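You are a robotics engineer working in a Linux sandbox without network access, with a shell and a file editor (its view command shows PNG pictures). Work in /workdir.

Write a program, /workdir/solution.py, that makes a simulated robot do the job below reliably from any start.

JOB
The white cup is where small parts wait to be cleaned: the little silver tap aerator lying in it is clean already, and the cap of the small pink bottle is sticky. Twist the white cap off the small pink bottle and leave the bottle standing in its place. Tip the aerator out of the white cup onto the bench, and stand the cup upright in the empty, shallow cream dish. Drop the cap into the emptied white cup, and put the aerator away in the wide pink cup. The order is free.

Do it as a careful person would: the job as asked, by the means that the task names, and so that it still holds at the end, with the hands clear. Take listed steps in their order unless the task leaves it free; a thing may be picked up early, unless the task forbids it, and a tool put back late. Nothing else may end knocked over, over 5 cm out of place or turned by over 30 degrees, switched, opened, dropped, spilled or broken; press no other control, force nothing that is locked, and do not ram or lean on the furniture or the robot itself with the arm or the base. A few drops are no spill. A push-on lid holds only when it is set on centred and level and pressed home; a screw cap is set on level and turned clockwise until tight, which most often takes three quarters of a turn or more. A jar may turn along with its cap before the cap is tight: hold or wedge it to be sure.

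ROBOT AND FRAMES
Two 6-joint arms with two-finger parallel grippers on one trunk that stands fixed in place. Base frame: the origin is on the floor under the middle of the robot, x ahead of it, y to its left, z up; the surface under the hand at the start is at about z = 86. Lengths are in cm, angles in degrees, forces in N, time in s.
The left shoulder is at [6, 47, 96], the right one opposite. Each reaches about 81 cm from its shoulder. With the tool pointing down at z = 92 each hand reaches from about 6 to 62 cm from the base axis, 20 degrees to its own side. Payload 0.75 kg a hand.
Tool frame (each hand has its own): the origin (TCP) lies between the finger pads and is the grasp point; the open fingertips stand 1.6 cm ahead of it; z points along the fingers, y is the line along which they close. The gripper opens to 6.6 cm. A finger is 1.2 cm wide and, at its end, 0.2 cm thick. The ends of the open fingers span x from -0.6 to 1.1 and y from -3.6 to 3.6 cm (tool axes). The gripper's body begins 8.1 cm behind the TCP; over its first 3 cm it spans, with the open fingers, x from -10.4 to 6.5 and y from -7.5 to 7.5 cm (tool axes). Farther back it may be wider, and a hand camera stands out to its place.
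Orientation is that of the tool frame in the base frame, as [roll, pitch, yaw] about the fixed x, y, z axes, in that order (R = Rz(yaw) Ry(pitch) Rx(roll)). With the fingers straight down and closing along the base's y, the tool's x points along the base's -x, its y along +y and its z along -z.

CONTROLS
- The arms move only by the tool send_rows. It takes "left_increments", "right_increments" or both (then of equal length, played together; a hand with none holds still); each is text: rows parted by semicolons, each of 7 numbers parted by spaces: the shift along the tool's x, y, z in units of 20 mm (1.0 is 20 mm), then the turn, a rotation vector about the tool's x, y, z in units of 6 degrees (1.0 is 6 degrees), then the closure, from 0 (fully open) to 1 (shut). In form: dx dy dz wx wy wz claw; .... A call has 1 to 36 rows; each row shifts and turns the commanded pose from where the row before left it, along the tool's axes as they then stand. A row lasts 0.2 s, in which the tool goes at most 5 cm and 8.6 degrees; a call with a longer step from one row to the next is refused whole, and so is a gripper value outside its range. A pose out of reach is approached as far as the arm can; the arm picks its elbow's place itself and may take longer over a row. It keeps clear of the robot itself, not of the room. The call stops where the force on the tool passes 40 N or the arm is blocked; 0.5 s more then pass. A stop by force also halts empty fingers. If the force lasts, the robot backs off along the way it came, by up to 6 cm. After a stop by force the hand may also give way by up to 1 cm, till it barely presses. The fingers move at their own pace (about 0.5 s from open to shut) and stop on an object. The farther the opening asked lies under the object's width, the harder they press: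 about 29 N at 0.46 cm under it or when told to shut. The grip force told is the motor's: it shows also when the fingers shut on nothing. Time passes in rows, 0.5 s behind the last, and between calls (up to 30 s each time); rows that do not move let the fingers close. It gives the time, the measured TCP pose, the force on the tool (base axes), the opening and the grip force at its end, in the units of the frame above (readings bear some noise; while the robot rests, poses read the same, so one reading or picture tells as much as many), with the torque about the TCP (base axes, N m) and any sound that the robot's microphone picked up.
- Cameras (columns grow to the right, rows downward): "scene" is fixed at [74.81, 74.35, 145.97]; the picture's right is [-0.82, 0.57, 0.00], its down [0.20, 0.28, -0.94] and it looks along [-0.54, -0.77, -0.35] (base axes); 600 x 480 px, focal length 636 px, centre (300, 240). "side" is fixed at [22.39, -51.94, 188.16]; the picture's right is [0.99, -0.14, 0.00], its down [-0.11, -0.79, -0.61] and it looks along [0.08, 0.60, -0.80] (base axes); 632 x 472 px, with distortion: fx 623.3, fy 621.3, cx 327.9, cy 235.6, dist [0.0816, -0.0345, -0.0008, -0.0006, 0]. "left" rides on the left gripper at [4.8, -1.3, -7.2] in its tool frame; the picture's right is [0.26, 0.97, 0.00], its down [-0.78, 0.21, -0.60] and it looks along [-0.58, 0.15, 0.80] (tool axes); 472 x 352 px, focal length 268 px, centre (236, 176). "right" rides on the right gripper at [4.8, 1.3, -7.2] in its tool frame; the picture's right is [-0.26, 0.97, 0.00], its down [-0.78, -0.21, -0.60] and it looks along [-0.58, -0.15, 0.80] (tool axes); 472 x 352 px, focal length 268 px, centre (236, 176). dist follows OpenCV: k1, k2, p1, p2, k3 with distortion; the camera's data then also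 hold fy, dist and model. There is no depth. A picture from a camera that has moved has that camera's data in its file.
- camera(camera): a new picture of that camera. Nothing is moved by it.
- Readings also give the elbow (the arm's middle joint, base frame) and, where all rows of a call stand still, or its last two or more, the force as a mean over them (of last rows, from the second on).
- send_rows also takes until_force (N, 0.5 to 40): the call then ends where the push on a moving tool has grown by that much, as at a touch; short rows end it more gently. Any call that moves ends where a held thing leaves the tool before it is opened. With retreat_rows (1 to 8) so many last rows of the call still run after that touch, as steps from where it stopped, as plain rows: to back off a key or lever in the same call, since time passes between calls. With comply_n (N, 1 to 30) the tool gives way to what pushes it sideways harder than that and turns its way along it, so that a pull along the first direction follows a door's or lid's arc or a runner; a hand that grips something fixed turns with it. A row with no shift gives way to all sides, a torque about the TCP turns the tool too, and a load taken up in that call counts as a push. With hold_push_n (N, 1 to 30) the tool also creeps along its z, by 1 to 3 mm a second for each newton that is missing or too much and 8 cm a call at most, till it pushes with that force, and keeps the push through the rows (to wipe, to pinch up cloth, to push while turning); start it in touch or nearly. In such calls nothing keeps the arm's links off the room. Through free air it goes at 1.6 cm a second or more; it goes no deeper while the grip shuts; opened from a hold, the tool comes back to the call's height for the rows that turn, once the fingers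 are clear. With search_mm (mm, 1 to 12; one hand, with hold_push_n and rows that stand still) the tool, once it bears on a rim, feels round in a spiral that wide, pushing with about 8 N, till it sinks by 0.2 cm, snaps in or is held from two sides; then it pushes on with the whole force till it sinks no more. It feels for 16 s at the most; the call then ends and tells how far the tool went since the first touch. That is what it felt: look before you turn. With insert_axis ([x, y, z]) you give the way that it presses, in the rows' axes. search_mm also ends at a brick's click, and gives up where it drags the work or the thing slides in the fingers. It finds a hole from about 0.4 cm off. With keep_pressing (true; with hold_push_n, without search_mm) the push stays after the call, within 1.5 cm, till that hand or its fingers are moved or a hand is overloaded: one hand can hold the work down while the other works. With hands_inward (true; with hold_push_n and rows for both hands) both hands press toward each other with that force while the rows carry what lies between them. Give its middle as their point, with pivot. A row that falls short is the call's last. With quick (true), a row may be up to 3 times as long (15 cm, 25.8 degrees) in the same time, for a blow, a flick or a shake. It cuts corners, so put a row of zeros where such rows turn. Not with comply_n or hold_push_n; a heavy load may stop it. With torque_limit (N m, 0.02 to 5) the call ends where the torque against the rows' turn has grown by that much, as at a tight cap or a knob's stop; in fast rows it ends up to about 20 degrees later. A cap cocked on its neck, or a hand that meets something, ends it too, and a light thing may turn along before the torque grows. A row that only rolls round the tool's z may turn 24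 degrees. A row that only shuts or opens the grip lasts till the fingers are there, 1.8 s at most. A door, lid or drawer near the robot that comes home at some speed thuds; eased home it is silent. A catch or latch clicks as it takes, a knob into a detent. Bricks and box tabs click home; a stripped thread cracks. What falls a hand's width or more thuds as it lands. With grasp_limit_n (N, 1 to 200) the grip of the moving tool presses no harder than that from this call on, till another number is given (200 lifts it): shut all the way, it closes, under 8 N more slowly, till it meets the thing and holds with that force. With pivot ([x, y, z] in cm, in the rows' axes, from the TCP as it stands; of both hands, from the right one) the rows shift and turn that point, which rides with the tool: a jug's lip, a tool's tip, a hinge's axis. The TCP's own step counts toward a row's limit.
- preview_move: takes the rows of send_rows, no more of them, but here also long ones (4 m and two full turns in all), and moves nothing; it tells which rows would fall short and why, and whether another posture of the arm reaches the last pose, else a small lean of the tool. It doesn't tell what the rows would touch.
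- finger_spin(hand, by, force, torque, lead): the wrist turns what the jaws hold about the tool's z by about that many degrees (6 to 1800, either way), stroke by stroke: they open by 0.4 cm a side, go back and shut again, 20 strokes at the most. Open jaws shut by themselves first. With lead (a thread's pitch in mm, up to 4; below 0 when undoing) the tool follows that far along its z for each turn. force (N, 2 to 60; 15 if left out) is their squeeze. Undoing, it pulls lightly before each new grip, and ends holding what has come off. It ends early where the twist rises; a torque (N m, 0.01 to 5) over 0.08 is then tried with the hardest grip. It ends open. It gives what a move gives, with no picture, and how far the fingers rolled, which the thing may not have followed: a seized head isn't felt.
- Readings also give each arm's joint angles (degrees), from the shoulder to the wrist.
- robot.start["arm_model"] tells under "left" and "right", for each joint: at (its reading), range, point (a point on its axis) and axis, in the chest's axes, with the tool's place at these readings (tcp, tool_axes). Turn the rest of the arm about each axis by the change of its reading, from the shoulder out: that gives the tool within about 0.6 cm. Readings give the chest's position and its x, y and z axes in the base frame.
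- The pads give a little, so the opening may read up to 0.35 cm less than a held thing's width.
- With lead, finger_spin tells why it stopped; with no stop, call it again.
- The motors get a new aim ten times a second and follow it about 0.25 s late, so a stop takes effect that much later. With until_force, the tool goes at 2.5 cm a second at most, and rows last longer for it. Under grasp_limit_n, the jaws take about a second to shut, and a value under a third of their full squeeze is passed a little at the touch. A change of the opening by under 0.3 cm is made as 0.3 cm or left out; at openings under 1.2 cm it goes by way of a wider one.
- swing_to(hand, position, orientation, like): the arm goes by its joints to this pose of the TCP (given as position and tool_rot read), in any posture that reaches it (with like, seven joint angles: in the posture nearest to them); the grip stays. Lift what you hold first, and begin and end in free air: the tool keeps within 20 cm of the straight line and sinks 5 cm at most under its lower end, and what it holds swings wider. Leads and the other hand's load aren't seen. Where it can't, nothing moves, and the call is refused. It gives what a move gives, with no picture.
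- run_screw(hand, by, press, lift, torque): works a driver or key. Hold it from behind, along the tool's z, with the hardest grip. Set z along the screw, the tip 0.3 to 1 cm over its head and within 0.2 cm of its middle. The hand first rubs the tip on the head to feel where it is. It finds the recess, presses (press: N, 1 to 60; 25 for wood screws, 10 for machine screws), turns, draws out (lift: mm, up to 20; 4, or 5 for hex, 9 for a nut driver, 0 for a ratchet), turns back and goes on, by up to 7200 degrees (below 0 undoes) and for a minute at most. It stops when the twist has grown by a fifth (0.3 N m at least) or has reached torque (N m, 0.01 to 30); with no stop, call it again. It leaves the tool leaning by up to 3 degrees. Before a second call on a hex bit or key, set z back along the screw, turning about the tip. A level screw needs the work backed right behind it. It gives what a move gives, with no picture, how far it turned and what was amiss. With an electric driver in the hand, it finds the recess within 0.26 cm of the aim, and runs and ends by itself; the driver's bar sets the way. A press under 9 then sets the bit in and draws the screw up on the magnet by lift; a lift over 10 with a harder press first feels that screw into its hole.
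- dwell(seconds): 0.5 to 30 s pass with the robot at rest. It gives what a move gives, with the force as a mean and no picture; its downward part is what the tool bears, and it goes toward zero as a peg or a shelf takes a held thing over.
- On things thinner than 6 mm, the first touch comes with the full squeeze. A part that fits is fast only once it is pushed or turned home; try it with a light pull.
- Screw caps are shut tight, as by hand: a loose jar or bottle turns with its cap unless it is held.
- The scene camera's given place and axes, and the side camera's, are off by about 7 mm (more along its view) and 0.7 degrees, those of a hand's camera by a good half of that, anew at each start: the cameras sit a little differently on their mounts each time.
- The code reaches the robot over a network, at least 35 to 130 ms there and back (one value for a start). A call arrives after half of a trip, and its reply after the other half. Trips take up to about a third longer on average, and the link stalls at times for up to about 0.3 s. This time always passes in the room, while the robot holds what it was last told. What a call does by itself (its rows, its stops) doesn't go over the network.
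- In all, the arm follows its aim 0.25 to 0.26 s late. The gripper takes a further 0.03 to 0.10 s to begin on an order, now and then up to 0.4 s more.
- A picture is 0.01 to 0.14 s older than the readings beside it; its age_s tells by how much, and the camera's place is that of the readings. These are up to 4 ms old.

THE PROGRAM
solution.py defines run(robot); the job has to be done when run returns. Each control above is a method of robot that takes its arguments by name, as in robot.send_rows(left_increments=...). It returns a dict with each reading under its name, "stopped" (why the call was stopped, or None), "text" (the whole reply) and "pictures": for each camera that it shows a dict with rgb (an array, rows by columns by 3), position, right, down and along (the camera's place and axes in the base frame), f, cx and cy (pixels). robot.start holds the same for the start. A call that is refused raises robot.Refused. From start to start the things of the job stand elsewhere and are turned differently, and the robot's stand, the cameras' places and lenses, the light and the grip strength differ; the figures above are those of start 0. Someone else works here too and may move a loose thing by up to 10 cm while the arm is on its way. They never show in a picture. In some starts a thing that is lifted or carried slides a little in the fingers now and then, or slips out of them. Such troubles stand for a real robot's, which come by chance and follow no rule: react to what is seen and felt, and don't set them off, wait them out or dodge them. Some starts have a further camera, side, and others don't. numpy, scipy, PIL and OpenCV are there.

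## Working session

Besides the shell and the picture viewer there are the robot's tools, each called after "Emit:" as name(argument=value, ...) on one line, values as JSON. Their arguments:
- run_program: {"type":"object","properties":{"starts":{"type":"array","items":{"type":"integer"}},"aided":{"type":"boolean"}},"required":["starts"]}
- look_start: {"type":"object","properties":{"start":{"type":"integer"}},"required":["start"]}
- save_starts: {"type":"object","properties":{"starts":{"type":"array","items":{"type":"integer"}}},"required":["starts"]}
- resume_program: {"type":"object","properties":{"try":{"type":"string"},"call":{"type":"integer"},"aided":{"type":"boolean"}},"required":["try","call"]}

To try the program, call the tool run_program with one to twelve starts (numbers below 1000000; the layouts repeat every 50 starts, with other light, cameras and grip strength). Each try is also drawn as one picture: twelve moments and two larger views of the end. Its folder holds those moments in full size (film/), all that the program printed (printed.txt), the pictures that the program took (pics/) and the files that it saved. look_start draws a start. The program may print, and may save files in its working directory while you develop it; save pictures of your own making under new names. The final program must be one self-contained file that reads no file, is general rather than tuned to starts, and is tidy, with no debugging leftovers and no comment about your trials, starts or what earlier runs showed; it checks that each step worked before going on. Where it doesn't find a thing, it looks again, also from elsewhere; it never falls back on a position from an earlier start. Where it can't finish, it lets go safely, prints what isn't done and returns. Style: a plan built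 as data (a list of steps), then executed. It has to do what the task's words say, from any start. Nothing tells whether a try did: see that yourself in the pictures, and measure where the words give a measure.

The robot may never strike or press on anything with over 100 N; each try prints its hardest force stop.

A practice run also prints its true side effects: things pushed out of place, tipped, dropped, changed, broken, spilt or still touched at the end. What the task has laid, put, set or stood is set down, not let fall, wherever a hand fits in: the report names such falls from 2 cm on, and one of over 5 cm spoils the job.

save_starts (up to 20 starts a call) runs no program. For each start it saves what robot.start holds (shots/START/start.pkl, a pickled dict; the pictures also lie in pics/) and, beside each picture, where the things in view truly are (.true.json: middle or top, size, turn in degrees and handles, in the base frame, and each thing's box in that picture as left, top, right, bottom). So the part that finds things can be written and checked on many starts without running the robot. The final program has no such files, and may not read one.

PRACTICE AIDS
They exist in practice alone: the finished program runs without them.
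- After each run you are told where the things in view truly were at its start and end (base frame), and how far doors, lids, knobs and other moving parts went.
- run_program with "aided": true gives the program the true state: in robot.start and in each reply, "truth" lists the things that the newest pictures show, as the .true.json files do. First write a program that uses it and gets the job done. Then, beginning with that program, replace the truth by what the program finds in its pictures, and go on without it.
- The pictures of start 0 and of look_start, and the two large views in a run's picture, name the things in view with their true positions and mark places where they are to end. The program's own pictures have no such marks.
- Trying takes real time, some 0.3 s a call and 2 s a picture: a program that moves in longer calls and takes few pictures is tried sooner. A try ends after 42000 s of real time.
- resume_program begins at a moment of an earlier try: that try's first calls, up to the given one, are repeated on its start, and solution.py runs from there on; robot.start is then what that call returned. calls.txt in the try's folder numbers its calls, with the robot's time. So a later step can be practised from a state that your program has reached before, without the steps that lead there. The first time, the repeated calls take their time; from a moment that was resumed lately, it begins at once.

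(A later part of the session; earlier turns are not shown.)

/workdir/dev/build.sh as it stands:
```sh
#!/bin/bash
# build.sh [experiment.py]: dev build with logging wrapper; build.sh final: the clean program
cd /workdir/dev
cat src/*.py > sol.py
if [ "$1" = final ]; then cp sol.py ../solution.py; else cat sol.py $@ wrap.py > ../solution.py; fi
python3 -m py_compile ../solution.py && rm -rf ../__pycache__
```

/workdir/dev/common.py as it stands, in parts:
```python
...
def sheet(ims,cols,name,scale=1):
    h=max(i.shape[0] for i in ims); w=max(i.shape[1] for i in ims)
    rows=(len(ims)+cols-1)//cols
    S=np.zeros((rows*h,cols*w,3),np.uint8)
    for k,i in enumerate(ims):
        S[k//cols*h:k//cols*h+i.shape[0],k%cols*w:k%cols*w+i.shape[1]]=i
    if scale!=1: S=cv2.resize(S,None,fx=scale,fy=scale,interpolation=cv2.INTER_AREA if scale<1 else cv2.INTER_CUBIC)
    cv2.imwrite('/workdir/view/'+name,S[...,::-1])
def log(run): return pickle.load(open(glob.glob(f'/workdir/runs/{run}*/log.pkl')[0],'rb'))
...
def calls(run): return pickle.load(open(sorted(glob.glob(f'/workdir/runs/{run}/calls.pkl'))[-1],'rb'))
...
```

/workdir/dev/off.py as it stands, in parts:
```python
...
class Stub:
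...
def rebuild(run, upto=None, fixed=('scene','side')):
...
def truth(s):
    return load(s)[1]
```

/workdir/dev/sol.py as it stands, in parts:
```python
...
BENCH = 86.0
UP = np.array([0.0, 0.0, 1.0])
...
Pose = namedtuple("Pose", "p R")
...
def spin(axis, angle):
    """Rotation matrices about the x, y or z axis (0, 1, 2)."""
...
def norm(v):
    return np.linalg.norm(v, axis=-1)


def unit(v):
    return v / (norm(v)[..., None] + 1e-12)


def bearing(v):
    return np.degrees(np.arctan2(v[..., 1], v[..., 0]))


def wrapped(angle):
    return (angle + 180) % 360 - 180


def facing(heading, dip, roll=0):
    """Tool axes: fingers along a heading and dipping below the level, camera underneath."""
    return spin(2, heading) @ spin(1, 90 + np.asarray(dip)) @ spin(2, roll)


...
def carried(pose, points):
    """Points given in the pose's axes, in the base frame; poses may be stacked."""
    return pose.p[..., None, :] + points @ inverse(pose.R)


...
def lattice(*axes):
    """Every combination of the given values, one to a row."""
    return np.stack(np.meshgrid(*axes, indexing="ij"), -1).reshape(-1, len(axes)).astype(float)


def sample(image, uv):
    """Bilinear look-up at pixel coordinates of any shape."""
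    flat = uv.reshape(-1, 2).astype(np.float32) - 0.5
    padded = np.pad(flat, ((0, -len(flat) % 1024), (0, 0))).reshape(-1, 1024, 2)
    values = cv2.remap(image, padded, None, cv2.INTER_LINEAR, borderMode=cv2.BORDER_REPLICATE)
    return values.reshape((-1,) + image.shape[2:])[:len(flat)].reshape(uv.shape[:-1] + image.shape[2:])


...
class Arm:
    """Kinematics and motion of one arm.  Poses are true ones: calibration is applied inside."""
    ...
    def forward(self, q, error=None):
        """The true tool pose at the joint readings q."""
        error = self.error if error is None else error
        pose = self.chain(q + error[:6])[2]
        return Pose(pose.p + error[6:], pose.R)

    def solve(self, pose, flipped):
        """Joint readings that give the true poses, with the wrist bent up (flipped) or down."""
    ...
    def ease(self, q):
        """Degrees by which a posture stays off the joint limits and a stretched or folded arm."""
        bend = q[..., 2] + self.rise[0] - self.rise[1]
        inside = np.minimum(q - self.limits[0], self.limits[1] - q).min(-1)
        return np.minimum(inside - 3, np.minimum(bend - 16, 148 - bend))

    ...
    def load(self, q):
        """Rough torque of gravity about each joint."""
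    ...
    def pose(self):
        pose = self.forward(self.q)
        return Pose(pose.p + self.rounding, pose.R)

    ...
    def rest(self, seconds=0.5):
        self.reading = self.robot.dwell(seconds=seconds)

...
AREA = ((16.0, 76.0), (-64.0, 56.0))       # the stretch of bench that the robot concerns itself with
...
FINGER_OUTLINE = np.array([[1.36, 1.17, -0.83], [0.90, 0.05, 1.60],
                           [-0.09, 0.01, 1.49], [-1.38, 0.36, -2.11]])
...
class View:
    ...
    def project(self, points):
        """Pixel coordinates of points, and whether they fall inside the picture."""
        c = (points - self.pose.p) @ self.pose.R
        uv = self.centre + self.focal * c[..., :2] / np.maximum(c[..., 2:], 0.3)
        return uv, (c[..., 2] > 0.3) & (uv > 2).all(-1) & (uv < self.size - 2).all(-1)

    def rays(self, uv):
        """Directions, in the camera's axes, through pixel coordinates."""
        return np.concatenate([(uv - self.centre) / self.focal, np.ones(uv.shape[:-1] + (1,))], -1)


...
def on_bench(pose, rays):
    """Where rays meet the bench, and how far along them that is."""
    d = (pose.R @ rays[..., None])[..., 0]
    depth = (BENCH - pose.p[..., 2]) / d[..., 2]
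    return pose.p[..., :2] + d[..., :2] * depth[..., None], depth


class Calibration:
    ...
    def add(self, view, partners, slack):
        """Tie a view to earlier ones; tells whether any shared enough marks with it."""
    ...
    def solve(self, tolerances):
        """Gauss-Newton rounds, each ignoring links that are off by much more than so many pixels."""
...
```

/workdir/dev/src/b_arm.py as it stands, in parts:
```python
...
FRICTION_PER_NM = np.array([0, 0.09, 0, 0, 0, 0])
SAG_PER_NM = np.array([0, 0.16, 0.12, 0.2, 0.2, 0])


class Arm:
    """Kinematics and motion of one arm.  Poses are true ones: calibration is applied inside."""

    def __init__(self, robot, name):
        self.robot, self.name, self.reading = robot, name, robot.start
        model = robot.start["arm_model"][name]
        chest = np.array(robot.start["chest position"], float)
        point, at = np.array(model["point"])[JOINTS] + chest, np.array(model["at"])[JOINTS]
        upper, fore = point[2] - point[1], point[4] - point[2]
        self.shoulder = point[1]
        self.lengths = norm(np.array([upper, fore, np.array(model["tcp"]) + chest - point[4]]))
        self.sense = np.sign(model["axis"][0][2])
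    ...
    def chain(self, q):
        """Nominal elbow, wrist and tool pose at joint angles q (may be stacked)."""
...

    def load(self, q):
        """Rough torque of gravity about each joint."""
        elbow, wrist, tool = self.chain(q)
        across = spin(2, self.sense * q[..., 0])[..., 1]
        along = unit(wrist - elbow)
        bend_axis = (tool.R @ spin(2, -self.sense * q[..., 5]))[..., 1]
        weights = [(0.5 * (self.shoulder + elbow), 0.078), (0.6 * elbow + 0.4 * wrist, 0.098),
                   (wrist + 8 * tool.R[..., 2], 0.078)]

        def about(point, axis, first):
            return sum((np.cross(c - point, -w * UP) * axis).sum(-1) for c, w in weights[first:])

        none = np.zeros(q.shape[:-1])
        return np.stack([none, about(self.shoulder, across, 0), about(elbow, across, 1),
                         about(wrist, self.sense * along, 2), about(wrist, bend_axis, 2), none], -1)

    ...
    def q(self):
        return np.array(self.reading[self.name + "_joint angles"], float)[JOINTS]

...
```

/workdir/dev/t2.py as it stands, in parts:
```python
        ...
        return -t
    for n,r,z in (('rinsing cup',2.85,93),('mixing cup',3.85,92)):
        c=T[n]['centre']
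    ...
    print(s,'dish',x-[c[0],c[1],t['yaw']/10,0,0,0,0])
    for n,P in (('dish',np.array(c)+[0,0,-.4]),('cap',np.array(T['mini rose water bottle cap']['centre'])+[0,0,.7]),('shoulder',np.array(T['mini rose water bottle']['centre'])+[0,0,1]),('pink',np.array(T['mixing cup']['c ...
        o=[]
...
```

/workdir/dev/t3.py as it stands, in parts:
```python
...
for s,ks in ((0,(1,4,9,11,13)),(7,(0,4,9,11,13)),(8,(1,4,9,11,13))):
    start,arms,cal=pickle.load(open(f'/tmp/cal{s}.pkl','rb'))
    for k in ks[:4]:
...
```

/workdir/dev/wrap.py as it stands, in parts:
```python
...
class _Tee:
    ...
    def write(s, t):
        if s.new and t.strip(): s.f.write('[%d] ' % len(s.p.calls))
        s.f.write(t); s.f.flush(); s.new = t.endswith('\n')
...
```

View /workdir/view/a.png

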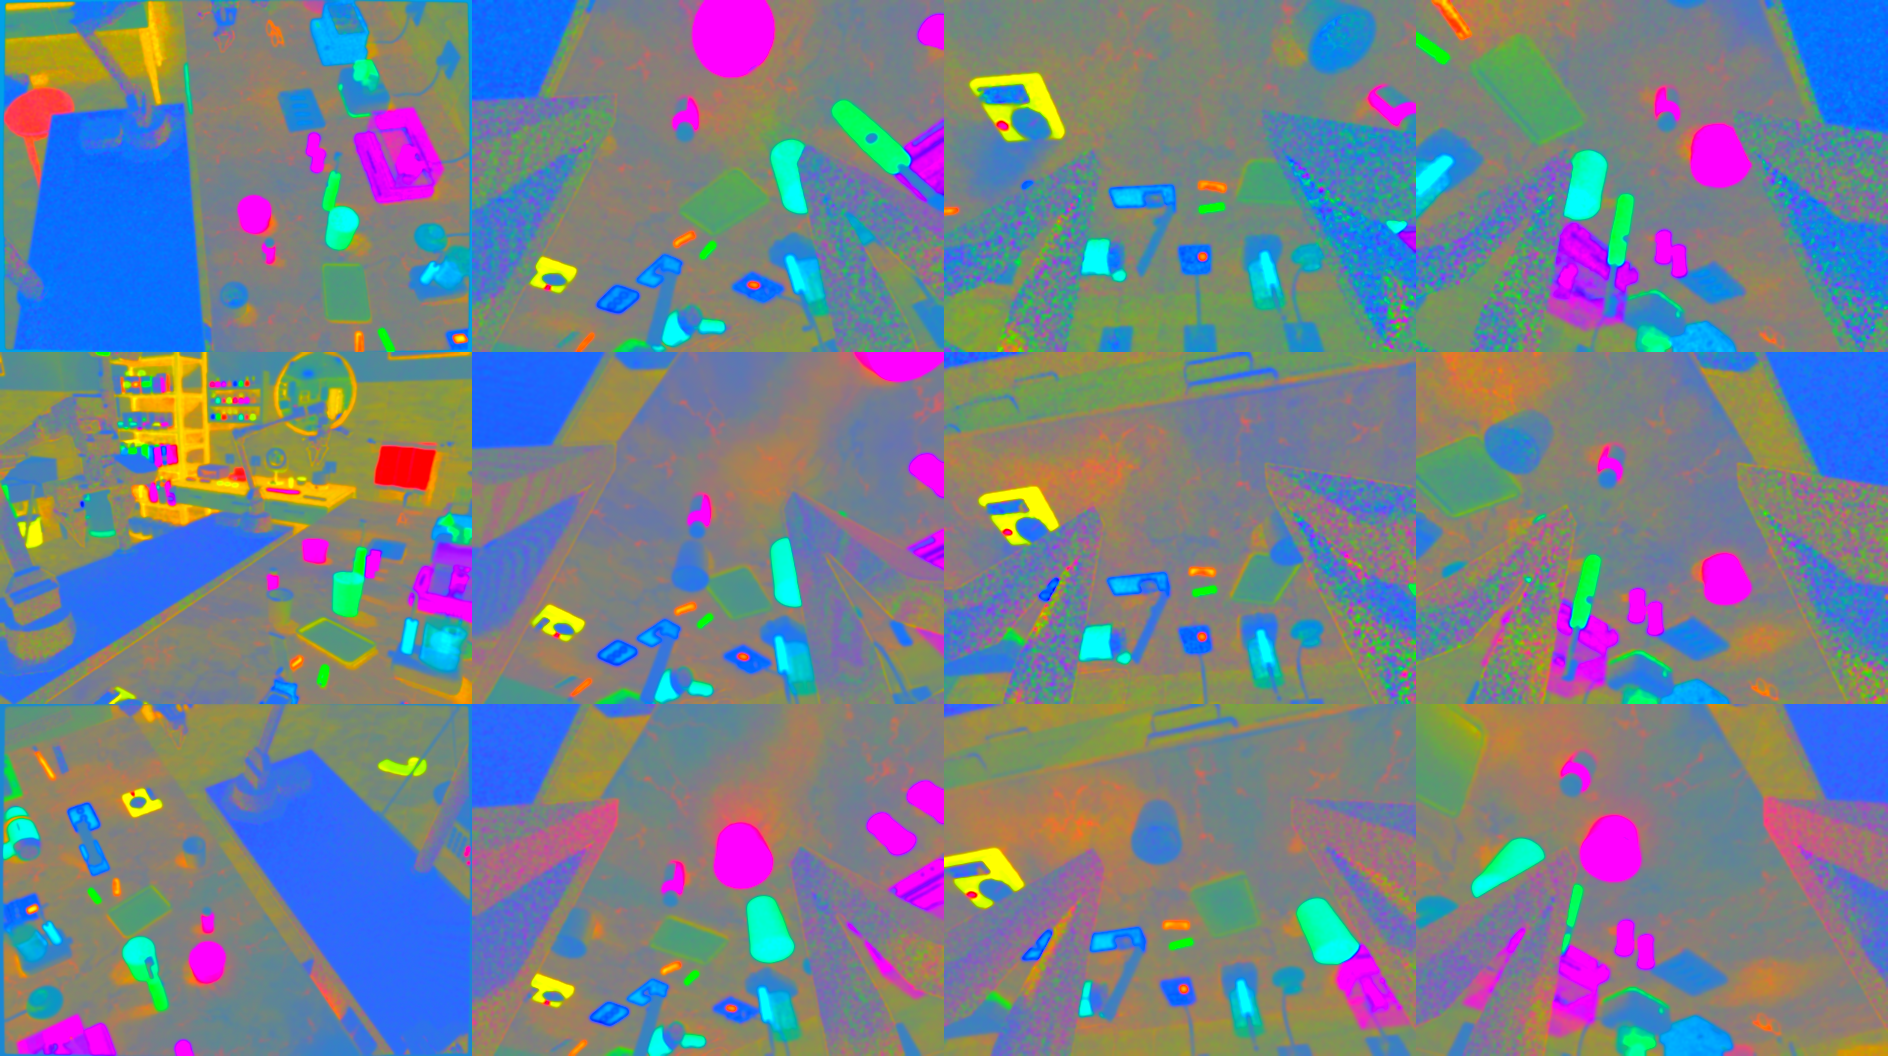

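```bash
cd /workdir/dev; cat > t4.py <<'EOF'
# profile fitting
from off import *
from scipy.optimize import minimize
data=[]
for s in (0,7,8):
    start,arms,cal=pickle.load(open(f'/tmp/cal{s}.pkl','rb')); T=truth(s)
    for v in cal.views:
        sh=np.log(cv2.GaussianBlur(v.rgb.astype(np.float32),(0,0),0.8)+8)
        v.shade=np.stack([sh[...,1],3*(sh[...,0]-sh[...,1]),3*(sh[...,2]-sh[...,1])],-1)
    data.append((cal,T,{0:[-.11,-.07],7:[-.4,.08],8:[-.16,0]}[s]))
def edge(v,P,Tn):
    uv,ok=v.project(P); n=unit(v.project(P+.01*Tn)[0]-uv)[...,::-1]*[1,-1]
    a,b=sample(v.shade,uv+n),sample(v.shade,uv-n)
    ok=ok&(np.minimum(a[...,0],b[...,0])>4.0)
    return np.log1p(norm(a-b)/.05)*ok,ok
# radius response at each height
for name,zs,rs in (('rinsing cup',np.arange(.25,7,.75),np.arange(2.2,3.3,.02)),('mixing cup',np.arange(.25,6,.75),np.arange(3.1,4.3,.02)),('mini rose water bottle',np.arange(.3,8.5,.3),np.arange(.7,1.8,.02))):
    out=[]
    for z in zs:
        tot=np.zeros(len(rs))
        for cal,T,d in data:
            c=np.array(T[name]['centre'][:2])+d
            for v in cal.views:
                e=v.pose.p[:2]-c; D=norm(e)
                if np.degrees(np.arctan2(v.pose.p[2]-86,D))>50: continue
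                for sg in (1,-1):
                    ph=np.radians(bearing(e))+sg*np.arccos(rs/D)
                    P=np.stack([c[0]+rs*np.cos(ph),c[1]+rs*np.sin(ph),np.full(len(rs),86+z)],1)
                    tot+=edge(v,P,UP)[0]
        out.append('%.1f:%.2f'%(z,rs[ndimage.gaussian_filter1d(tot,2).argmax()]))
    print(name,' '.join(out))
EOF
python3 t4.py
```

```text
rinsing cup 0.2:2.62 1.0:2.68 1.8:2.74 2.5:2.72 3.2:2.76 4.0:2.80 4.8:2.84 5.5:2.86 6.2:2.36
mixing cup 0.2:3.28 1.0:3.38 1.8:3.42 2.5:3.50 3.2:3.56 4.0:3.66 4.8:3.70 5.5:3.74
mini rose water bottle 0.3:1.18 0.6:1.16 0.9:1.20 1.2:1.24 1.5:1.28 1.8:1.18 2.1:1.24 2.4:1.28 2.7:1.32 3.0:1.30 3.3:1.30 3.6:1.36 3.9:1.40 4.2:1.32 4.5:1.34 4.8:1.34 5.1:1.38 5.4:1.40 5.7:1.44 6.0:1.44 6.3:1.42 6.6:1.34 6.9:1.22 7.2:1.08 7.5:1.10 7.8:1.10 8.1:0.94 8.4:1.02
```

```bash
cd /workdir/dev; python3 - <<'EOF'
import re
s=open('src/b_arm.py').read()
s=s.replace('''SAG_PER_NM = np.array([0, 0.16, 0.12, 0.2, 0.2, 0])

''','''SAG_PER_NM = np.array([0, 0.16, 0.12, 0.2, 0.2, 0])

# Balls (x, y, z, radius) in the tool frame; a finger's y counts from half the gap.
FINGER = np.concatenate([np.linspace([x0, y0, 1.5, 0.1], [x1, y1, -8.0, 0.1], 9)
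                         for x0, y0, x1, y1 in [(0, 0.1, -3.4, 1.0), (0.8, 0.1, 2.6, 1.0),
                                                (0, 0.15, -2.0, 4.1), (0.8, 0.15, 2.6, 4.1)]])
HAND = np.concatenate([lattice([-2, 0, 2], np.linspace(-4.5, 4.5, 7), [-9.3], [1.2]),     # rail
                       lattice([3.5, 5.3], [-1.5, 0, 1.5], [-8.4, -10], [1.2]),           # camera
                       lattice([-5, -7.2], [-1.2, 1.2], [-11.6], [1.2]),                  # spare camera
                       lattice([-9.4], [-1.2, 1.2], [-10.4], [1.0]),
                       lattice([-10], [-1.2, 1.2], [-11.6], [1.0]),
                       lattice([0], [0], [-12.5, -15, -17.5, -20], [3.4])])               # wrist

''')
s=s.replace('''    def load(self, q):''','''    def body(self, q, gap):
        """The arm as balls: their true centres, for each of the stacked postures, and radii."""
        elbow, wrist, tool = self.chain(q + self.error[:6])
        finger = FINGER + [0, gap / 2, 0, 0]
        balls = np.concatenate([finger, finger * [1, -1, 1, 1], HAND])
        t = np.linspace(0.1, 1, 10)[:, None]
        links = [a[..., None, :] * (1 - t) + b[..., None, :] * t
                 for a, b in ((wrist, elbow), (elbow, self.shoulder))]
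        centres = np.concatenate([carried(tool, balls[:, :3])] + links, -2) + self.error[6:]
        return centres, np.concatenate([balls[:, 3], np.full(20, 3.4)])

    def load(self, q):''')
open('src/b_arm.py','w').write(s)
EOF
cat > src/e_things.py <<'EOF'
# ----------------------------------------------------------------------------- the things

class Kind:
    """A round thing: its outer radius at some heights, its colour and what its top looks like."""

    def __init__(self, name, colour, profile, wall=0.0):
        self.name, self.colour, self.wall = name, colour, wall
        self.radii, self.heights = np.array(profile, float).T
        self.radius, self.height = self.radii.max(), self.heights[-1]

    def surface(self):
        """Points all over the outside, in the thing's own frame, which lies in its foot."""
        z = np.linspace(0, self.height, 2 + int(self.height / 2))
        return np.concatenate([circle(r, h, 12) for r, h in zip(np.interp(z, self.heights, self.radii), z)])

    def distance(self, points):
        """How far points, in the thing's own frame, are from it."""
        z = points[..., 2]
        out = norm(points[..., :2]) - np.interp(z, self.heights, self.radii)
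        if self.wall:
            out = np.minimum(np.maximum(out, -out - self.wall), np.maximum(out, z - 0.4))
        beyond = np.maximum(z - self.height, -z)
        return np.hypot(np.maximum(out, 0), np.maximum(beyond, 0)) + np.minimum(np.maximum(out, beyond), 0)


def circle(radius, height, count=48):
    return spin(2, np.arange(count) * 360 / count)[..., 0] * radius + UP * height


def oblong(half_x, half_y, height):
    """A rectangle with rounded corners."""
    around = circle(1, 0, 64)
    power = 9
    return around * [half_x, half_y, 0] / (np.abs(around) ** power).sum(1)[:, None] ** (1 / power) + UP * height


class Dish(Kind):
    HALF = np.array([7.0, 5.0])

    def surface(self):
        return np.concatenate([oblong(*self.HALF, z)[::2] for z in (0, self.height)])

    def distance(self, points):
        out = np.abs(points[..., :2]) - self.HALF
        z = points[..., 2]
        top = np.where(out.max(-1) < -0.7, 0.4, self.height)
        rim = np.hypot(np.maximum(-out.max(-1) - 0.7, 0), np.maximum(z - self.height, 0))
        block = np.hypot(norm(np.maximum(out, 0)), np.maximum(z - top, 0))
        return np.where(out.max(-1) < -0.7, np.minimum(rim, z - top), block)


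WHITE_CUP = Kind("white cup", "white", [(2.6, 0), (3.0, 7.0)], wall=0.25)
PINK_CUP = Kind("pink cup", "pink", [(3.35, 0), (4.0, 6.0)], wall=0.25)
BOTTLE = Kind("bottle", "pink", [(1.45, 0), (1.45, 6.2), (1.1, 6.9), (1.1, 8.4)])
CAP = Kind("cap", "white", [(1.1, 0), (1.1, 1.5)])
AERATOR = Kind("aerator", "dark", [(1.2, 0), (1.2, 1.4)])
DISH = Dish("dish", "cream", [(8.2, 0), (8.2, 1.6)])


def ramp(value, low, high):
    return np.clip((value - low) / (high - low), 0, 1)


def bench_colour(views):
    """The log colour of the bench as one camera renders it."""
    spots = lattice(np.arange(28, 52, 1.5), np.arange(-45, 45, 1.5), [BENCH])
    colours = np.concatenate([sample(view.rgb, uv)[seen] for view in views
                              for uv, seen in [view.project(spots)]])
    colours = colours[colours.mean(1) > 60]
    return np.log(np.median(colours, 0) + 8) if len(colours) > 30 else None


def develop(view, bench):
    """Work out from a view's colours, set against the bench's, what each pixel may show."""
    def shade(blur):
        red, green, blue = np.moveaxis(np.log(cv2.GaussianBlur(view.rgb.astype(np.float32), (0, 0), blur) + 8)
                                       - bench.astype(np.float32), -1, 0)
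        return green, red - green, blue - green

    light, red, blue = shade(0.7)
    view.shade = np.stack([light, 3 * red, 3 * blue], -1)
    ridge = cv2.morphologyEx(light + red / 3, cv2.MORPH_TOPHAT, np.ones((7, 7)))
    light, red, blue = shade(1.3)
    lit = ramp(light, -1.5, -1.1)
    warm = np.clip(0.8 * red - 0.6 * blue, 0, 0.1)            # shadows and veins lean this way
    cues = {"ridge": ramp(ridge, 0.02, 0.25),
            "pink": ramp(red, 0.1, 0.2) * ramp(blue, 0, 0.06) * ramp(red - blue, -0.08, 0) * lit,
            "white": ramp(blue - red, 0.03, 0.09) * ramp(np.hypot(red + 0.06, blue - 0.06), 0.12, 0.07) * lit,
            "cream": ramp(-red, 0.015, 0.035) * ramp(np.hypot(red + 0.04, blue), 0.05, 0.025) * lit,
            "dark": ramp(light, -0.3, -0.9),
            "foreign": np.maximum(ramp(np.hypot(red - 0.8 * warm, blue + 0.6 * warm), 0.03, 0.05), 1 - lit)}
    view.cues = {name: (255 * cue).astype(np.uint8) for name, cue in cues.items()}


def cover(view, arms):
    """Mark the pixels of a view that the robot itself hides."""
    view.free = np.full(view.rgb.shape[:2], 255, np.uint8)
    for arm in arms:
        if arm is view.arm:
            for side in (1, -1):
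                corners = (FINGER_OUTLINE + [0, arm.width / 2, 0]) * [1, side, 1]
                c, a, b, d = view.project(carried(arm.pose, corners))[0]
                shape = np.array([a + 700 * unit(c - a), a, b, b + 700 * unit(d - b)]).astype(np.int32)
                cv2.fillPoly(view.free, [shape], 0)
                cv2.polylines(view.free, [shape], True, 0, 7)
        else:
            centres, radii = arm.body(arm.q, arm.width)
            depth = (centres - view.pose.p) @ view.pose.R[:, 2]
            for uv, radius, far in zip(view.project(centres)[0], radii, depth):
                if far > 4:
                    cv2.circle(view.free, tuple(map(int, uv)), int((radius + 0.9) * view.focal / far), 0, -1)


def look_up(view, cue, points):
    """A cue's strength at points, and whether the view has a free sight of them."""
    uv, seen = view.project(points)
    seen &= sample(view.free, uv) > 250
    return sample(view.cues[cue], uv) / 255 * seen, seen


def ringed(cue, height, *rings):
    return [(cue, circle(radius, height), weight) for radius, weight in rings]


# What shows of a standing thing from above: a cue, level points where it is looked for, a weight.
SIGNS = {
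    WHITE_CUP: ringed("ridge", 7.0, (2.88, 0.9), (2.3, -0.3), (3.5, -0.3)) + ringed("white", 7.0, (2.5, 0.4)),
    PINK_CUP: (ringed("ridge", 6.0, (3.88, 0.5), (3.3, -0.25), (4.5, -0.25))
               + ringed("pink", 6.0, (3.5, 0.5), (2.0, 0.3), (4.8, -0.3))),
    BOTTLE: (ringed("pink", 6.2, (1.1, 0.9), (2.3, -0.8)) + ringed("pink", 4.5, (1.0, 0.4), (2.6, -0.4))
             + ringed("white", 8.4, (0.6, 0.3))),
    DISH: [("ridge", oblong(6.86, 4.86, 1.6), 0.7), ("ridge", oblong(7.6, 5.6, 1.6), -0.4),
           ("cream", oblong(5.8, 3.8, 1.6), 0.5), ("cream", oblong(3.0, 1.5, 1.6), 0.2),
           ("cream", oblong(8.5, 6.5, 1.6), -0.3)],
}


def search(views, signs, area, turns=(0,), floor=BENCH, step=0.2):
    """The standing pose within an area at which the views show most of the signs, and its score."""
    border = int(max(norm(points[:, :2]).max() for _, points, _ in signs) / step) + 2
    xs, ys = (np.arange(low - border * step, high + border * step, step) for low, high in area)
    layers = {}
    for cue, height in {(cue, points[0, 2]) for cue, points, _ in signs}:
        plane = np.stack(np.broadcast_arrays(xs[:, None], ys, floor + height), -1)
        total, count = np.zeros((2,) + plane.shape[:2], np.float32)
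        for view in views:
            strength, seen = look_up(view, cue, plane)
            steep = ramp(unit(view.pose.p - plane)[..., 2], 0.2, 0.45)
            total += strength * steep
            count += seen * steep
        layers[cue, height] = total / np.maximum(count, 1)
    best = None, -np.inf
    for turn in turns:
        score = 0
        for cue, points, weight in signs:
            kernel = np.zeros((2 * border + 1,) * 2, np.float32)
            cells = np.round(points @ spin(2, turn).T / step).astype(int) + border
            np.add.at(kernel, (cells[:, 0], cells[:, 1]), weight / len(points))
            score = score + cv2.filter2D(layers[cue, points[0, 2]], -1, kernel)[border:-border, border:-border]
        i, j = np.unravel_index(score.argmax(), score.shape)
        if score[i, j] > best[1]:
            best = Pose(np.array([xs[i + border], ys[j + border], floor]), spin(2, turn)), score[i, j]
    return best

EOF
cat > t5.py <<'EOF'
from off import *
import time
def prep(run):
    start,arms,cal=rebuild(run); _,cs=calls(run)
    groups={}
    for v in cal.views: groups.setdefault(v.arm or v,[]).append(v)
    for g in groups.values():
        b=bench_colour(g)
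        for v in g:
            r=start
            for n,kw,x in cs[:v.call]:
                if 'left_position' in x: r=x
            for a in arms.values(): a.reading=r
            develop(v,b); cover(v,arms.values())
    return start,arms,cal
NAMES={WHITE_CUP:'rinsing cup',PINK_CUP:'mixing cup',BOTTLE:'mini rose water bottle',DISH:'trinket dish'}
if __name__=='__main__':
  for s in (0,7,8):
    start,arms,cal=prep(f'005_start{s}'); T=truth(s)
    pickle.dump((start,arms,cal),open(f'/tmp/cal{s}.pkl','wb'))
    for k,n in NAMES.items():
        t=time.time(); turns=range(0,180,5) if k is DISH else (0,)
        p,sc=search(cal.views,SIGNS[k],AREA,turns)
        c=np.array(T[n]['centre'][:2])
        # runner-up
        o=max(search(cal.views,SIGNS[k],a,turns)[1] for a in [((16,c[0]-5),AREA[1]),((c[0]+5,76),AREA[1]),(AREA[0],(-64,c[1]-5)),(AREA[0],(c[1]+5,56))])
        single=[search([v],SIGNS[k],[(x-12,x+12) for x in c],turns) for v in cal.views]
        print(s,k.name,p.p[:2]-c,wrapped(2*(bearing(p.R[:,0])-T[n]['yaw']))/2 if k is DISH else '','%.2f next %.2f'%(sc,o),' '.join(('%.2f' if norm(q.p-p.p)<.7 else '(%.2f)')%x for q,x in single))
  v=cal.views
  sheet([cv2.resize(np.where(w.free[...,None]>0,w.rgb,w.rgb//2+np.uint8([100,0,0])),(472,352)) for w in v[:8]],4,'a.png')
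EOF
python3 t5.py
```

```text
0 white cup [-0.1 -0.2]  0.93 next 0.43 1.12 0.80 (0.00) (0.00) (0.34) (0.21) (0.16) 0.64 (0.01) 1.07 (0.00) (0.35) (0.29) 0.92 0.92 (0.00)
0 pink cup [-0.1 -0.1]  0.83 next 0.27 0.84 0.83 (0.34) (0.02) 0.83 0.37 0.83 0.87 (0.03) (0.19) (0.02) 0.74 0.66 0.40 0.64 (0.03)
0 bottle [-0.  0.]  0.89 next 0.54 (1.25) (0.95) (0.91) (0.08) 1.04 (1.21) 1.05 (1.20) (0.11) (0.85) (0.07) 0.97 (1.02) 1.07 (0.88) (0.12)
0 dish [-0.1 -0.1] -1.0 0.78 next 0.41 (0.44) 0.84 (0.10) (0.13) 0.88 0.54 (0.39) 0.66 0.73 0.48 0.87 0.94 0.76 0.89 (0.56) (0.19)
7 white cup [-0.3  0.1]  0.78 next 0.41 0.76 0.48 (0.00) (0.01) 0.87 0.60 (0.19) 0.46 0.31 0.48 0.97 0.77 0.98 0.80 0.55 0.21
7 pink cup [-0.4  0.2]  0.80 next 0.28 (0.47) 0.74 0.84 0.75 0.27 0.84 0.84 0.87 (0.01) (0.00) (0.00) 0.81 0.64 (0.01) (0.46) (0.18)
7 bottle [-0.4  0. ]  0.91 next 0.53 (1.18) (0.99) (0.00) (0.00) 1.08 (1.15) 1.08 (1.13) (0.26) (0.30) 0.70 0.99 (1.08) 0.95 (1.12) (0.18)
7 dish [-0.4  0. ] -1.0 0.65 next 0.33 0.62 0.51 (0.04) (0.02) 0.74 (0.40) (0.12) 0.39 0.47 0.65 0.80 0.83 0.70 0.70 0.71 0.58
8 white cup [-0.2  0. ]  0.67 next 0.43 0.74 0.71 (0.00) (0.00) 0.53 0.40 (0.00) 0.22 (0.02) 0.86 (0.10) (0.15) (0.33) 0.19 0.48 (0.00)
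8 pink cup [-0.2  0. ]  0.81 next 0.24 0.75 0.86 (0.01) (0.48) 0.82 0.86 (0.33) 0.79 0.21 (0.06) 0.46 0.85 0.73 (0.43) 0.77 (0.04)
8 bottle [-0.2  0.2]  0.89 next 0.55 (1.06) (1.13) (0.00) (0.88) 1.04 (1.13) 1.07 (0.95) (0.53) (0.08) (0.82) 0.95 (1.02) 1.04 (0.88) (0.05)
8 dish [-0.1  0.1] -2.0 0.60 next 0.29 0.55 (0.63) (0.00) (0.02) 0.66 (0.50) (0.09) (0.41) 0.54 0.67 0.77 0.24 0.75 0.53 (0.59) (0.08)
```

View /workdir/view/a.png

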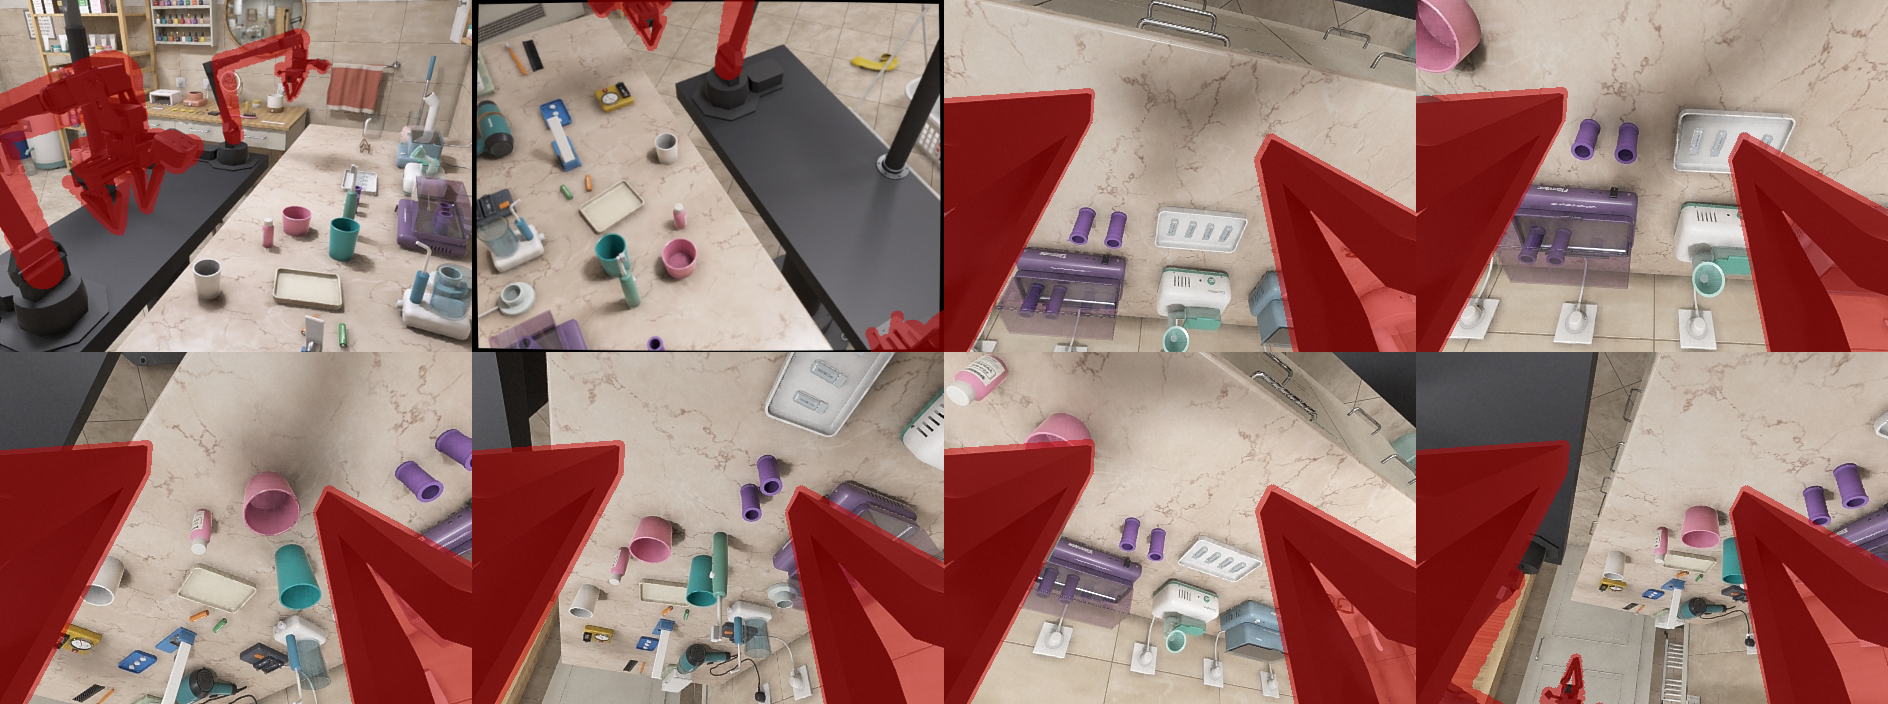

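```bash
cd /workdir/dev; cat > t6.py <<'EOF'
from off import *
import time
CELL=0.6
def silhouette(view, kind, pose, grow):
    uv=view.project(carried(pose,kind.surface()))[0]
    m=np.zeros(view.free.shape,np.uint8)
    hull=cv2.convexHull(np.clip(uv,-3000,3000).astype(np.int32)); cv2.fillPoly(m,[hull],1); cv2.polylines(m,[hull],True,1,grow)
    return m>0
ims=[]
for s in (0,7,8):
    start,arms,cal=pickle.load(open(f'/tmp/cal{s}.pkl','rb')); T=truth(s)
    things={k:search(cal.views,SIGNS[k],AREA,range(0,180,5) if k is DISH else (0,))[0] for k in SIGNS}
    t=time.time()
    edge=np.percentile(cal.spots[:,0],1)
    xs,ys=(np.arange(a,b,CELL,dtype=np.float32) for a,b in AREA); zs=np.arange(0.6,26,CELL,dtype=np.float32)+BENCH
    P=np.stack(np.meshgrid(xs,ys,zs,indexing='ij'),-1)
    seen,filled=np.zeros((2,)+P.shape[:3],np.float32)
    for v in cal.views:
        usable=v.free.copy()
        for k,p in things.items(): usable[silhouette(v,k,p,7)]=0
        uv=np.stack(np.meshgrid(np.arange(v.size[0]),np.arange(v.size[1])),-1)+.5
        spots,depth=on_bench(v.pose,v.rays(uv))
        usable[(depth<0)|(spots[...,0]<edge)|(spots[...,0]>edge+62)|(np.abs(spots[...,1])>90)]=0
        f=cv2.dilate(v.cues['foreign'],np.ones((5,5)))
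        uv,ok=v.project(P); ok&=sample(usable,uv)>250
        seen+=ok; filled+=ok*sample(f,uv)/255
    solid=(filled>0.75*seen)&(seen>=2)
    H=(solid*(zs-BENCH)).max(-1)
    print(s,edge,time.time()-t)
    im=cv2.applyColorMap((H*10).astype(np.uint8),cv2.COLORMAP_JET)[...,::-1].copy(); im[H==0]=200
    im2=cv2.applyColorMap((seen[:,:,2]*20).clip(0,255).astype(np.uint8),cv2.COLORMAP_JET)[...,::-1]
    im3=cv2.applyColorMap((seen[:,:,22]*20).clip(0,255).astype(np.uint8),cv2.COLORMAP_JET)[...,::-1]
    for k,p in things.items():
        for x,y,z in carried(p,k.surface()): im[int((x-16)/CELL),int((y+64)/CELL)]=255
    ims+=[i[::-1,::-1] for i in (im,im2,im3)]
sheet(ims,3,'a.png',3)
EOF
python3 t6.py
```

```text
0 22.519226920046542 1.1804249286651611
7 25.563773226452113 1.195784091949463
8 26.319438755425846 1.1516962051391602
```

View /workdir/view/a.png

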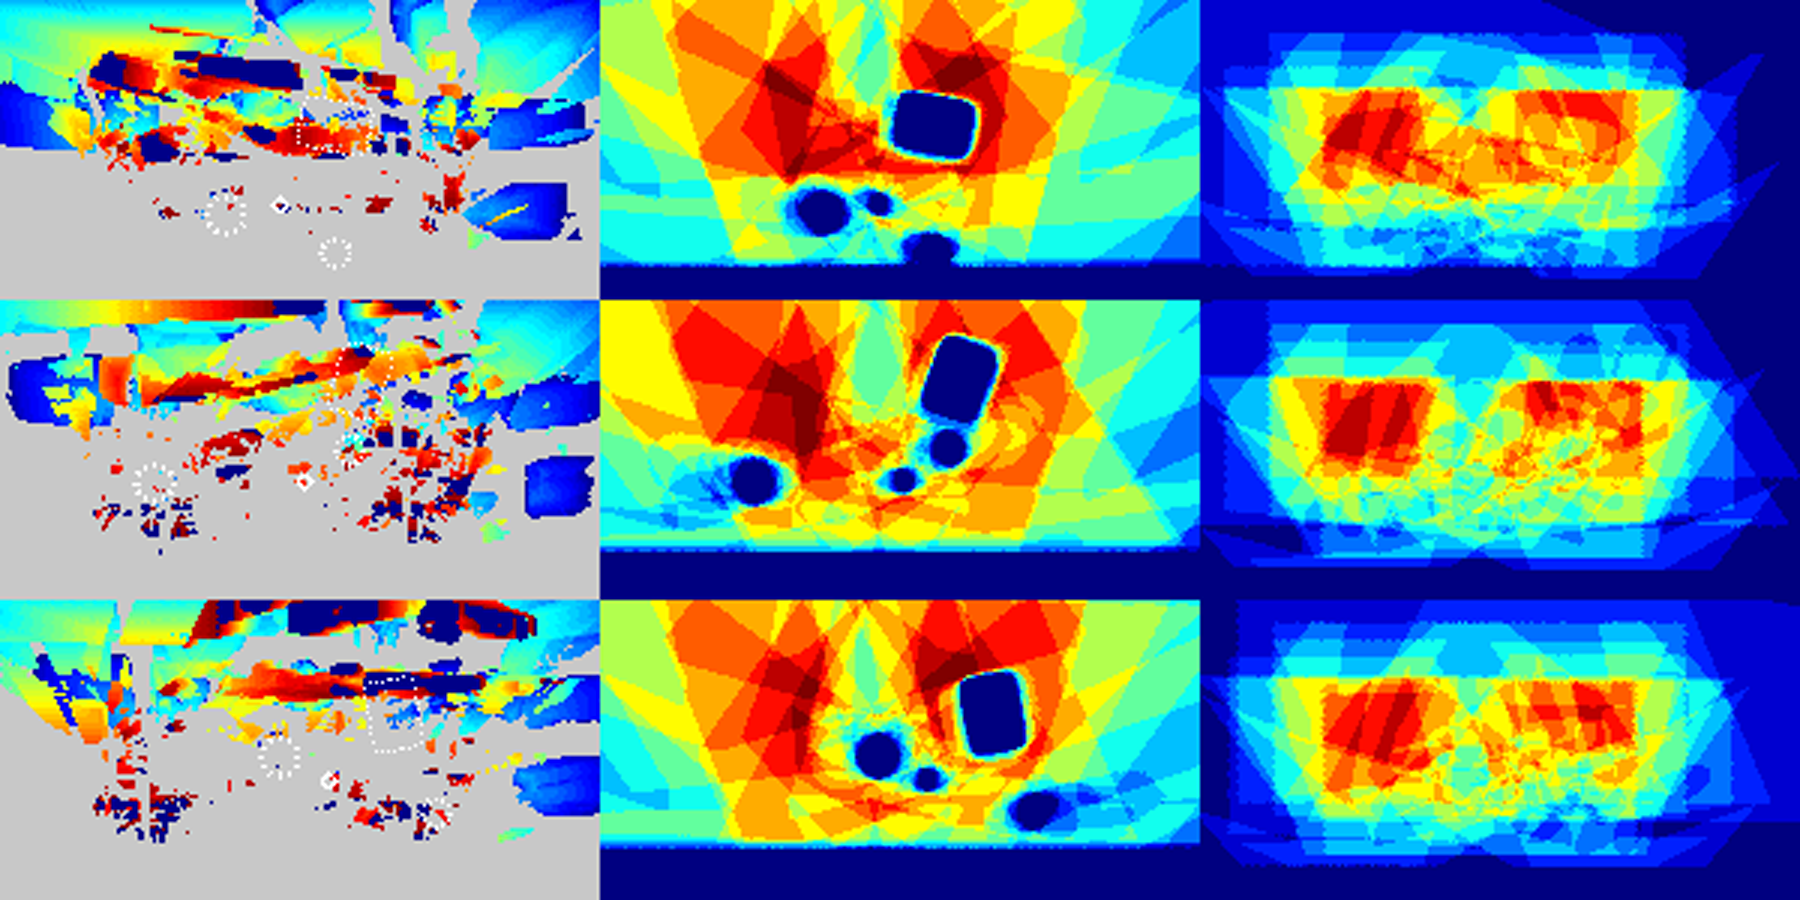

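```bash
cd /workdir/dev; cat > t7.py <<'EOF'
from off import *
start=load(0)[0]; R=Arm(Stub(start),'right'); L=Arm(Stub(start),'left')
S=[(22,27,114,5,88,0),(30,9,115,65,88,0),(22,8,116,-15,78,0),(24,36,113,85,65,0),(44,36,117,85,80,0),(40,24,115,10,85,0),
 (48,32,122,20,60,165),(47,12,121,40,55,165),(56,36,119,10,70,110),(56,36,119,10,70,-110),(36,20,124,40,60,-165),(34,38,124,10,62,165),(52,20,116,30,35,150),(52,20,116,30,35,-150)]
im=np.full((100*6,160*6,3),255,np.uint8)
for k,(x,y,z,h,d,r) in enumerate(S):
    for a in (R,L):
        s=np.sign(a.shoulder[1]); pose=Pose(np.array([x,s*y,z]),facing(-s*h,d,-s*r)); q=a.solve(pose,False)
        if a is R:
            cam=pose.p+pose.R@[4.8,1.3,-7.2]; al=pose.R@[-.58,-.15,.8]; up=pose.R@unit(np.array([-.58,-.15,.8])-.45*np.array([-.78,-.21,-.6]))
            print(k,q,round(a.ease(q)),'cam',cam,'axis hit',(cam+al*(86-cam[2])/al[2])[:2],'free hit',(cam+up*(86-cam[2])/up[2])[:2],'low',(a.body(q,6.6)[0][:-10,2]-a.body(q,6.6)[1][:-10]).min().round(1))
        else: print('   ',q)
EOF
python3 t7.py
```

```text
0 [ 52.47 -18.52  93.81  -1.51 103.36  47.1 ] 20 cam [ 16.86 -26.14 121.03] axis hit [ 44.65 -30.48] free hit [ 25.77 -27.2 ] low 112.4
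    [ 52.47 -18.5   93.79  -1.51 103.34  47.1 ]
1 [ 57.6   24.24  37.85   0.29 115.93  -7.27] 7 cam [ 26.69 -13.03 122.03] axis hit [44.84  9.5 ] free hit [32.21 -5.63] low 113.4
    [ 57.6   24.25  37.83   0.29 115.92  -7.27]
2 [ 73.33  17.37  47.64 -13.16 114.07  82.85] 9 cam [ 16.36  -5.14 122.04] axis hit [ 52.83 -23.37] free hit [ 31.4  -11.25] low 114.3
    [ 73.33  17.39  47.62 -13.16 114.06  82.85]
3 [  8.52 -33.81 110.6   24.42  96.38 -72.25] 27 cam [ 22.06 -43.25 117.5 ] axis hit [36.81 12.36] free hit [ 26.13 -19.71] low 111.2
    [  8.53 -33.79 110.59  24.42  96.35 -72.25]
4 [ 11.31   9.88  56.28  10.26 110.71 -69.78] 12 cam [ 42.18 -41.84 123.26] axis hit [53.64 -4.19] free hit [ 45.53 -26.96] low 115.3
    [ 11.32   9.89  56.26  10.26 110.7  -69.79]
5 [ 35.1   10.59  58.93  -2.2  105.94  24.41] 17 cam [ 34.45 -23.66 121.75] axis hit [ 66.24 -25.35] free hit [ 45.6  -23.62] low 113.3
    [ 35.1   10.61  58.91  -2.2  105.93  24.41]
6 [ 19.55   3.85  58.86   0.23  87.3  164.6 ] 7 cam [ 48.67 -31.77 130.72] axis hit [ 43.72 -33.82] free hit [ 62.07 -27.15] low 120.2
    [ 19.55   3.88  58.83   0.23  87.29 164.6 ]
7 [ 40.61  22.66  35.2   -0.35  87.15 165.52] 6 cam [ 46.97 -12.05 129.75] axis hit [ 46.04 -13.12] free hit [61.06 -0.54] low 118.0
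    [ 40.61  22.7   35.13  -0.35  87.16 165.52]
8 [ 12.78  35.51  11.23  -1.03 113.28 112.2 ] -16 cam [ 55.52 -31.96 126.75] axis hit [ 57.45 -55.15] free hit [ 66.14 -37.81] low 113.6
    [ 12.78  35.53  11.21  -1.03 113.27 112.2 ]
9 [  12.78   35.51   11.23   -1.03  113.28 -107.8 ] -16 cam [ 54.82 -41.24 125.91] axis hit [60.66 -8.88] free hit [ 66.45 -29.83] low 113.6
    [  12.78   35.53   11.21   -1.03  113.27 -107.8 ]
10 [  42.63   -2.92   62.87   -1.31   90.09 -162.73] 9 cam [ 37.7  -21.83 132.39] axis hit [ 26.55 -12.45] free hit [46.71 -7.64] low 122.2
    [  42.63   -2.9    62.84   -1.31   90.08 -162.73]
11 [ 21.44 -21.58  80.38  -5.35  93.66 174.79] -3 cam [ 35.   -37.84 132.69] axis hit [ 27.9  -39.34] free hit [ 47.87 -35.82] low 122.2
    [ 21.44 -21.56  80.36  -5.35  93.65 174.78]
12 [ 30.59   2.05  84.74  -0.77  38.22 150.94] 21 cam [ 48.64 -20.47 124.07] axis hit [ 63.38 -19.51] free hit [81.04 -5.42] low 113.6
    [ 30.59   2.09  84.7   -0.77  38.21 150.94]
13 [  30.59    2.05   84.74   -0.77   38.22 -149.06] 23 cam [ 50.4 -25.  123. ] axis hit [57.05  1.02] free hit [79.52  1.04] low 113.6
    [  30.59    2.09   84.7    -0.77   38.21 -149.06]
```

```bash
cd /workdir/dev; cat > e5.py <<'EOF'

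SURVEY=[(22,27,114,5,88,0),(22,8,116,-15,78,0),(30,9,115,65,88,0),(24,36,113,85,65,0),(44,36,117,85,80,0),(40,24,115,10,85,0),
 (52,35,118,10,68,-110),(52,20,116,30,35,-150),(36,20,124,40,60,-165),(52,35,118,10,68,110),(48,32,122,20,60,165),(47,12,121,40,55,165),(34,38,124,10,62,150)]
def run(robot):
    arms = L, R = [Arm(robot, 'left'), Arm(robot, 'right')]
    for arm in arms:
        s = np.sign(arm.shoulder[1])
        for x, y, z, h, d, r in SURVEY:
            q = arm.solve(Pose(np.array([x, s*y, z]), facing(-s*h, d, -s*r)), False)
            arm.run(np.linspace(arm.aim, q, 20), 18)
            arm.rest()
            print(arm.name, q, arm.q-q, arm.pose.p-arm.forward(q).p, arm.ease(q))
            robot.camera(camera=arm.name)
        arm.run(np.linspace(arm.aim, arm.home, 20), 18)
    print('survey done')
EOF
./build.sh e5.py
```

```text
(no output)
```

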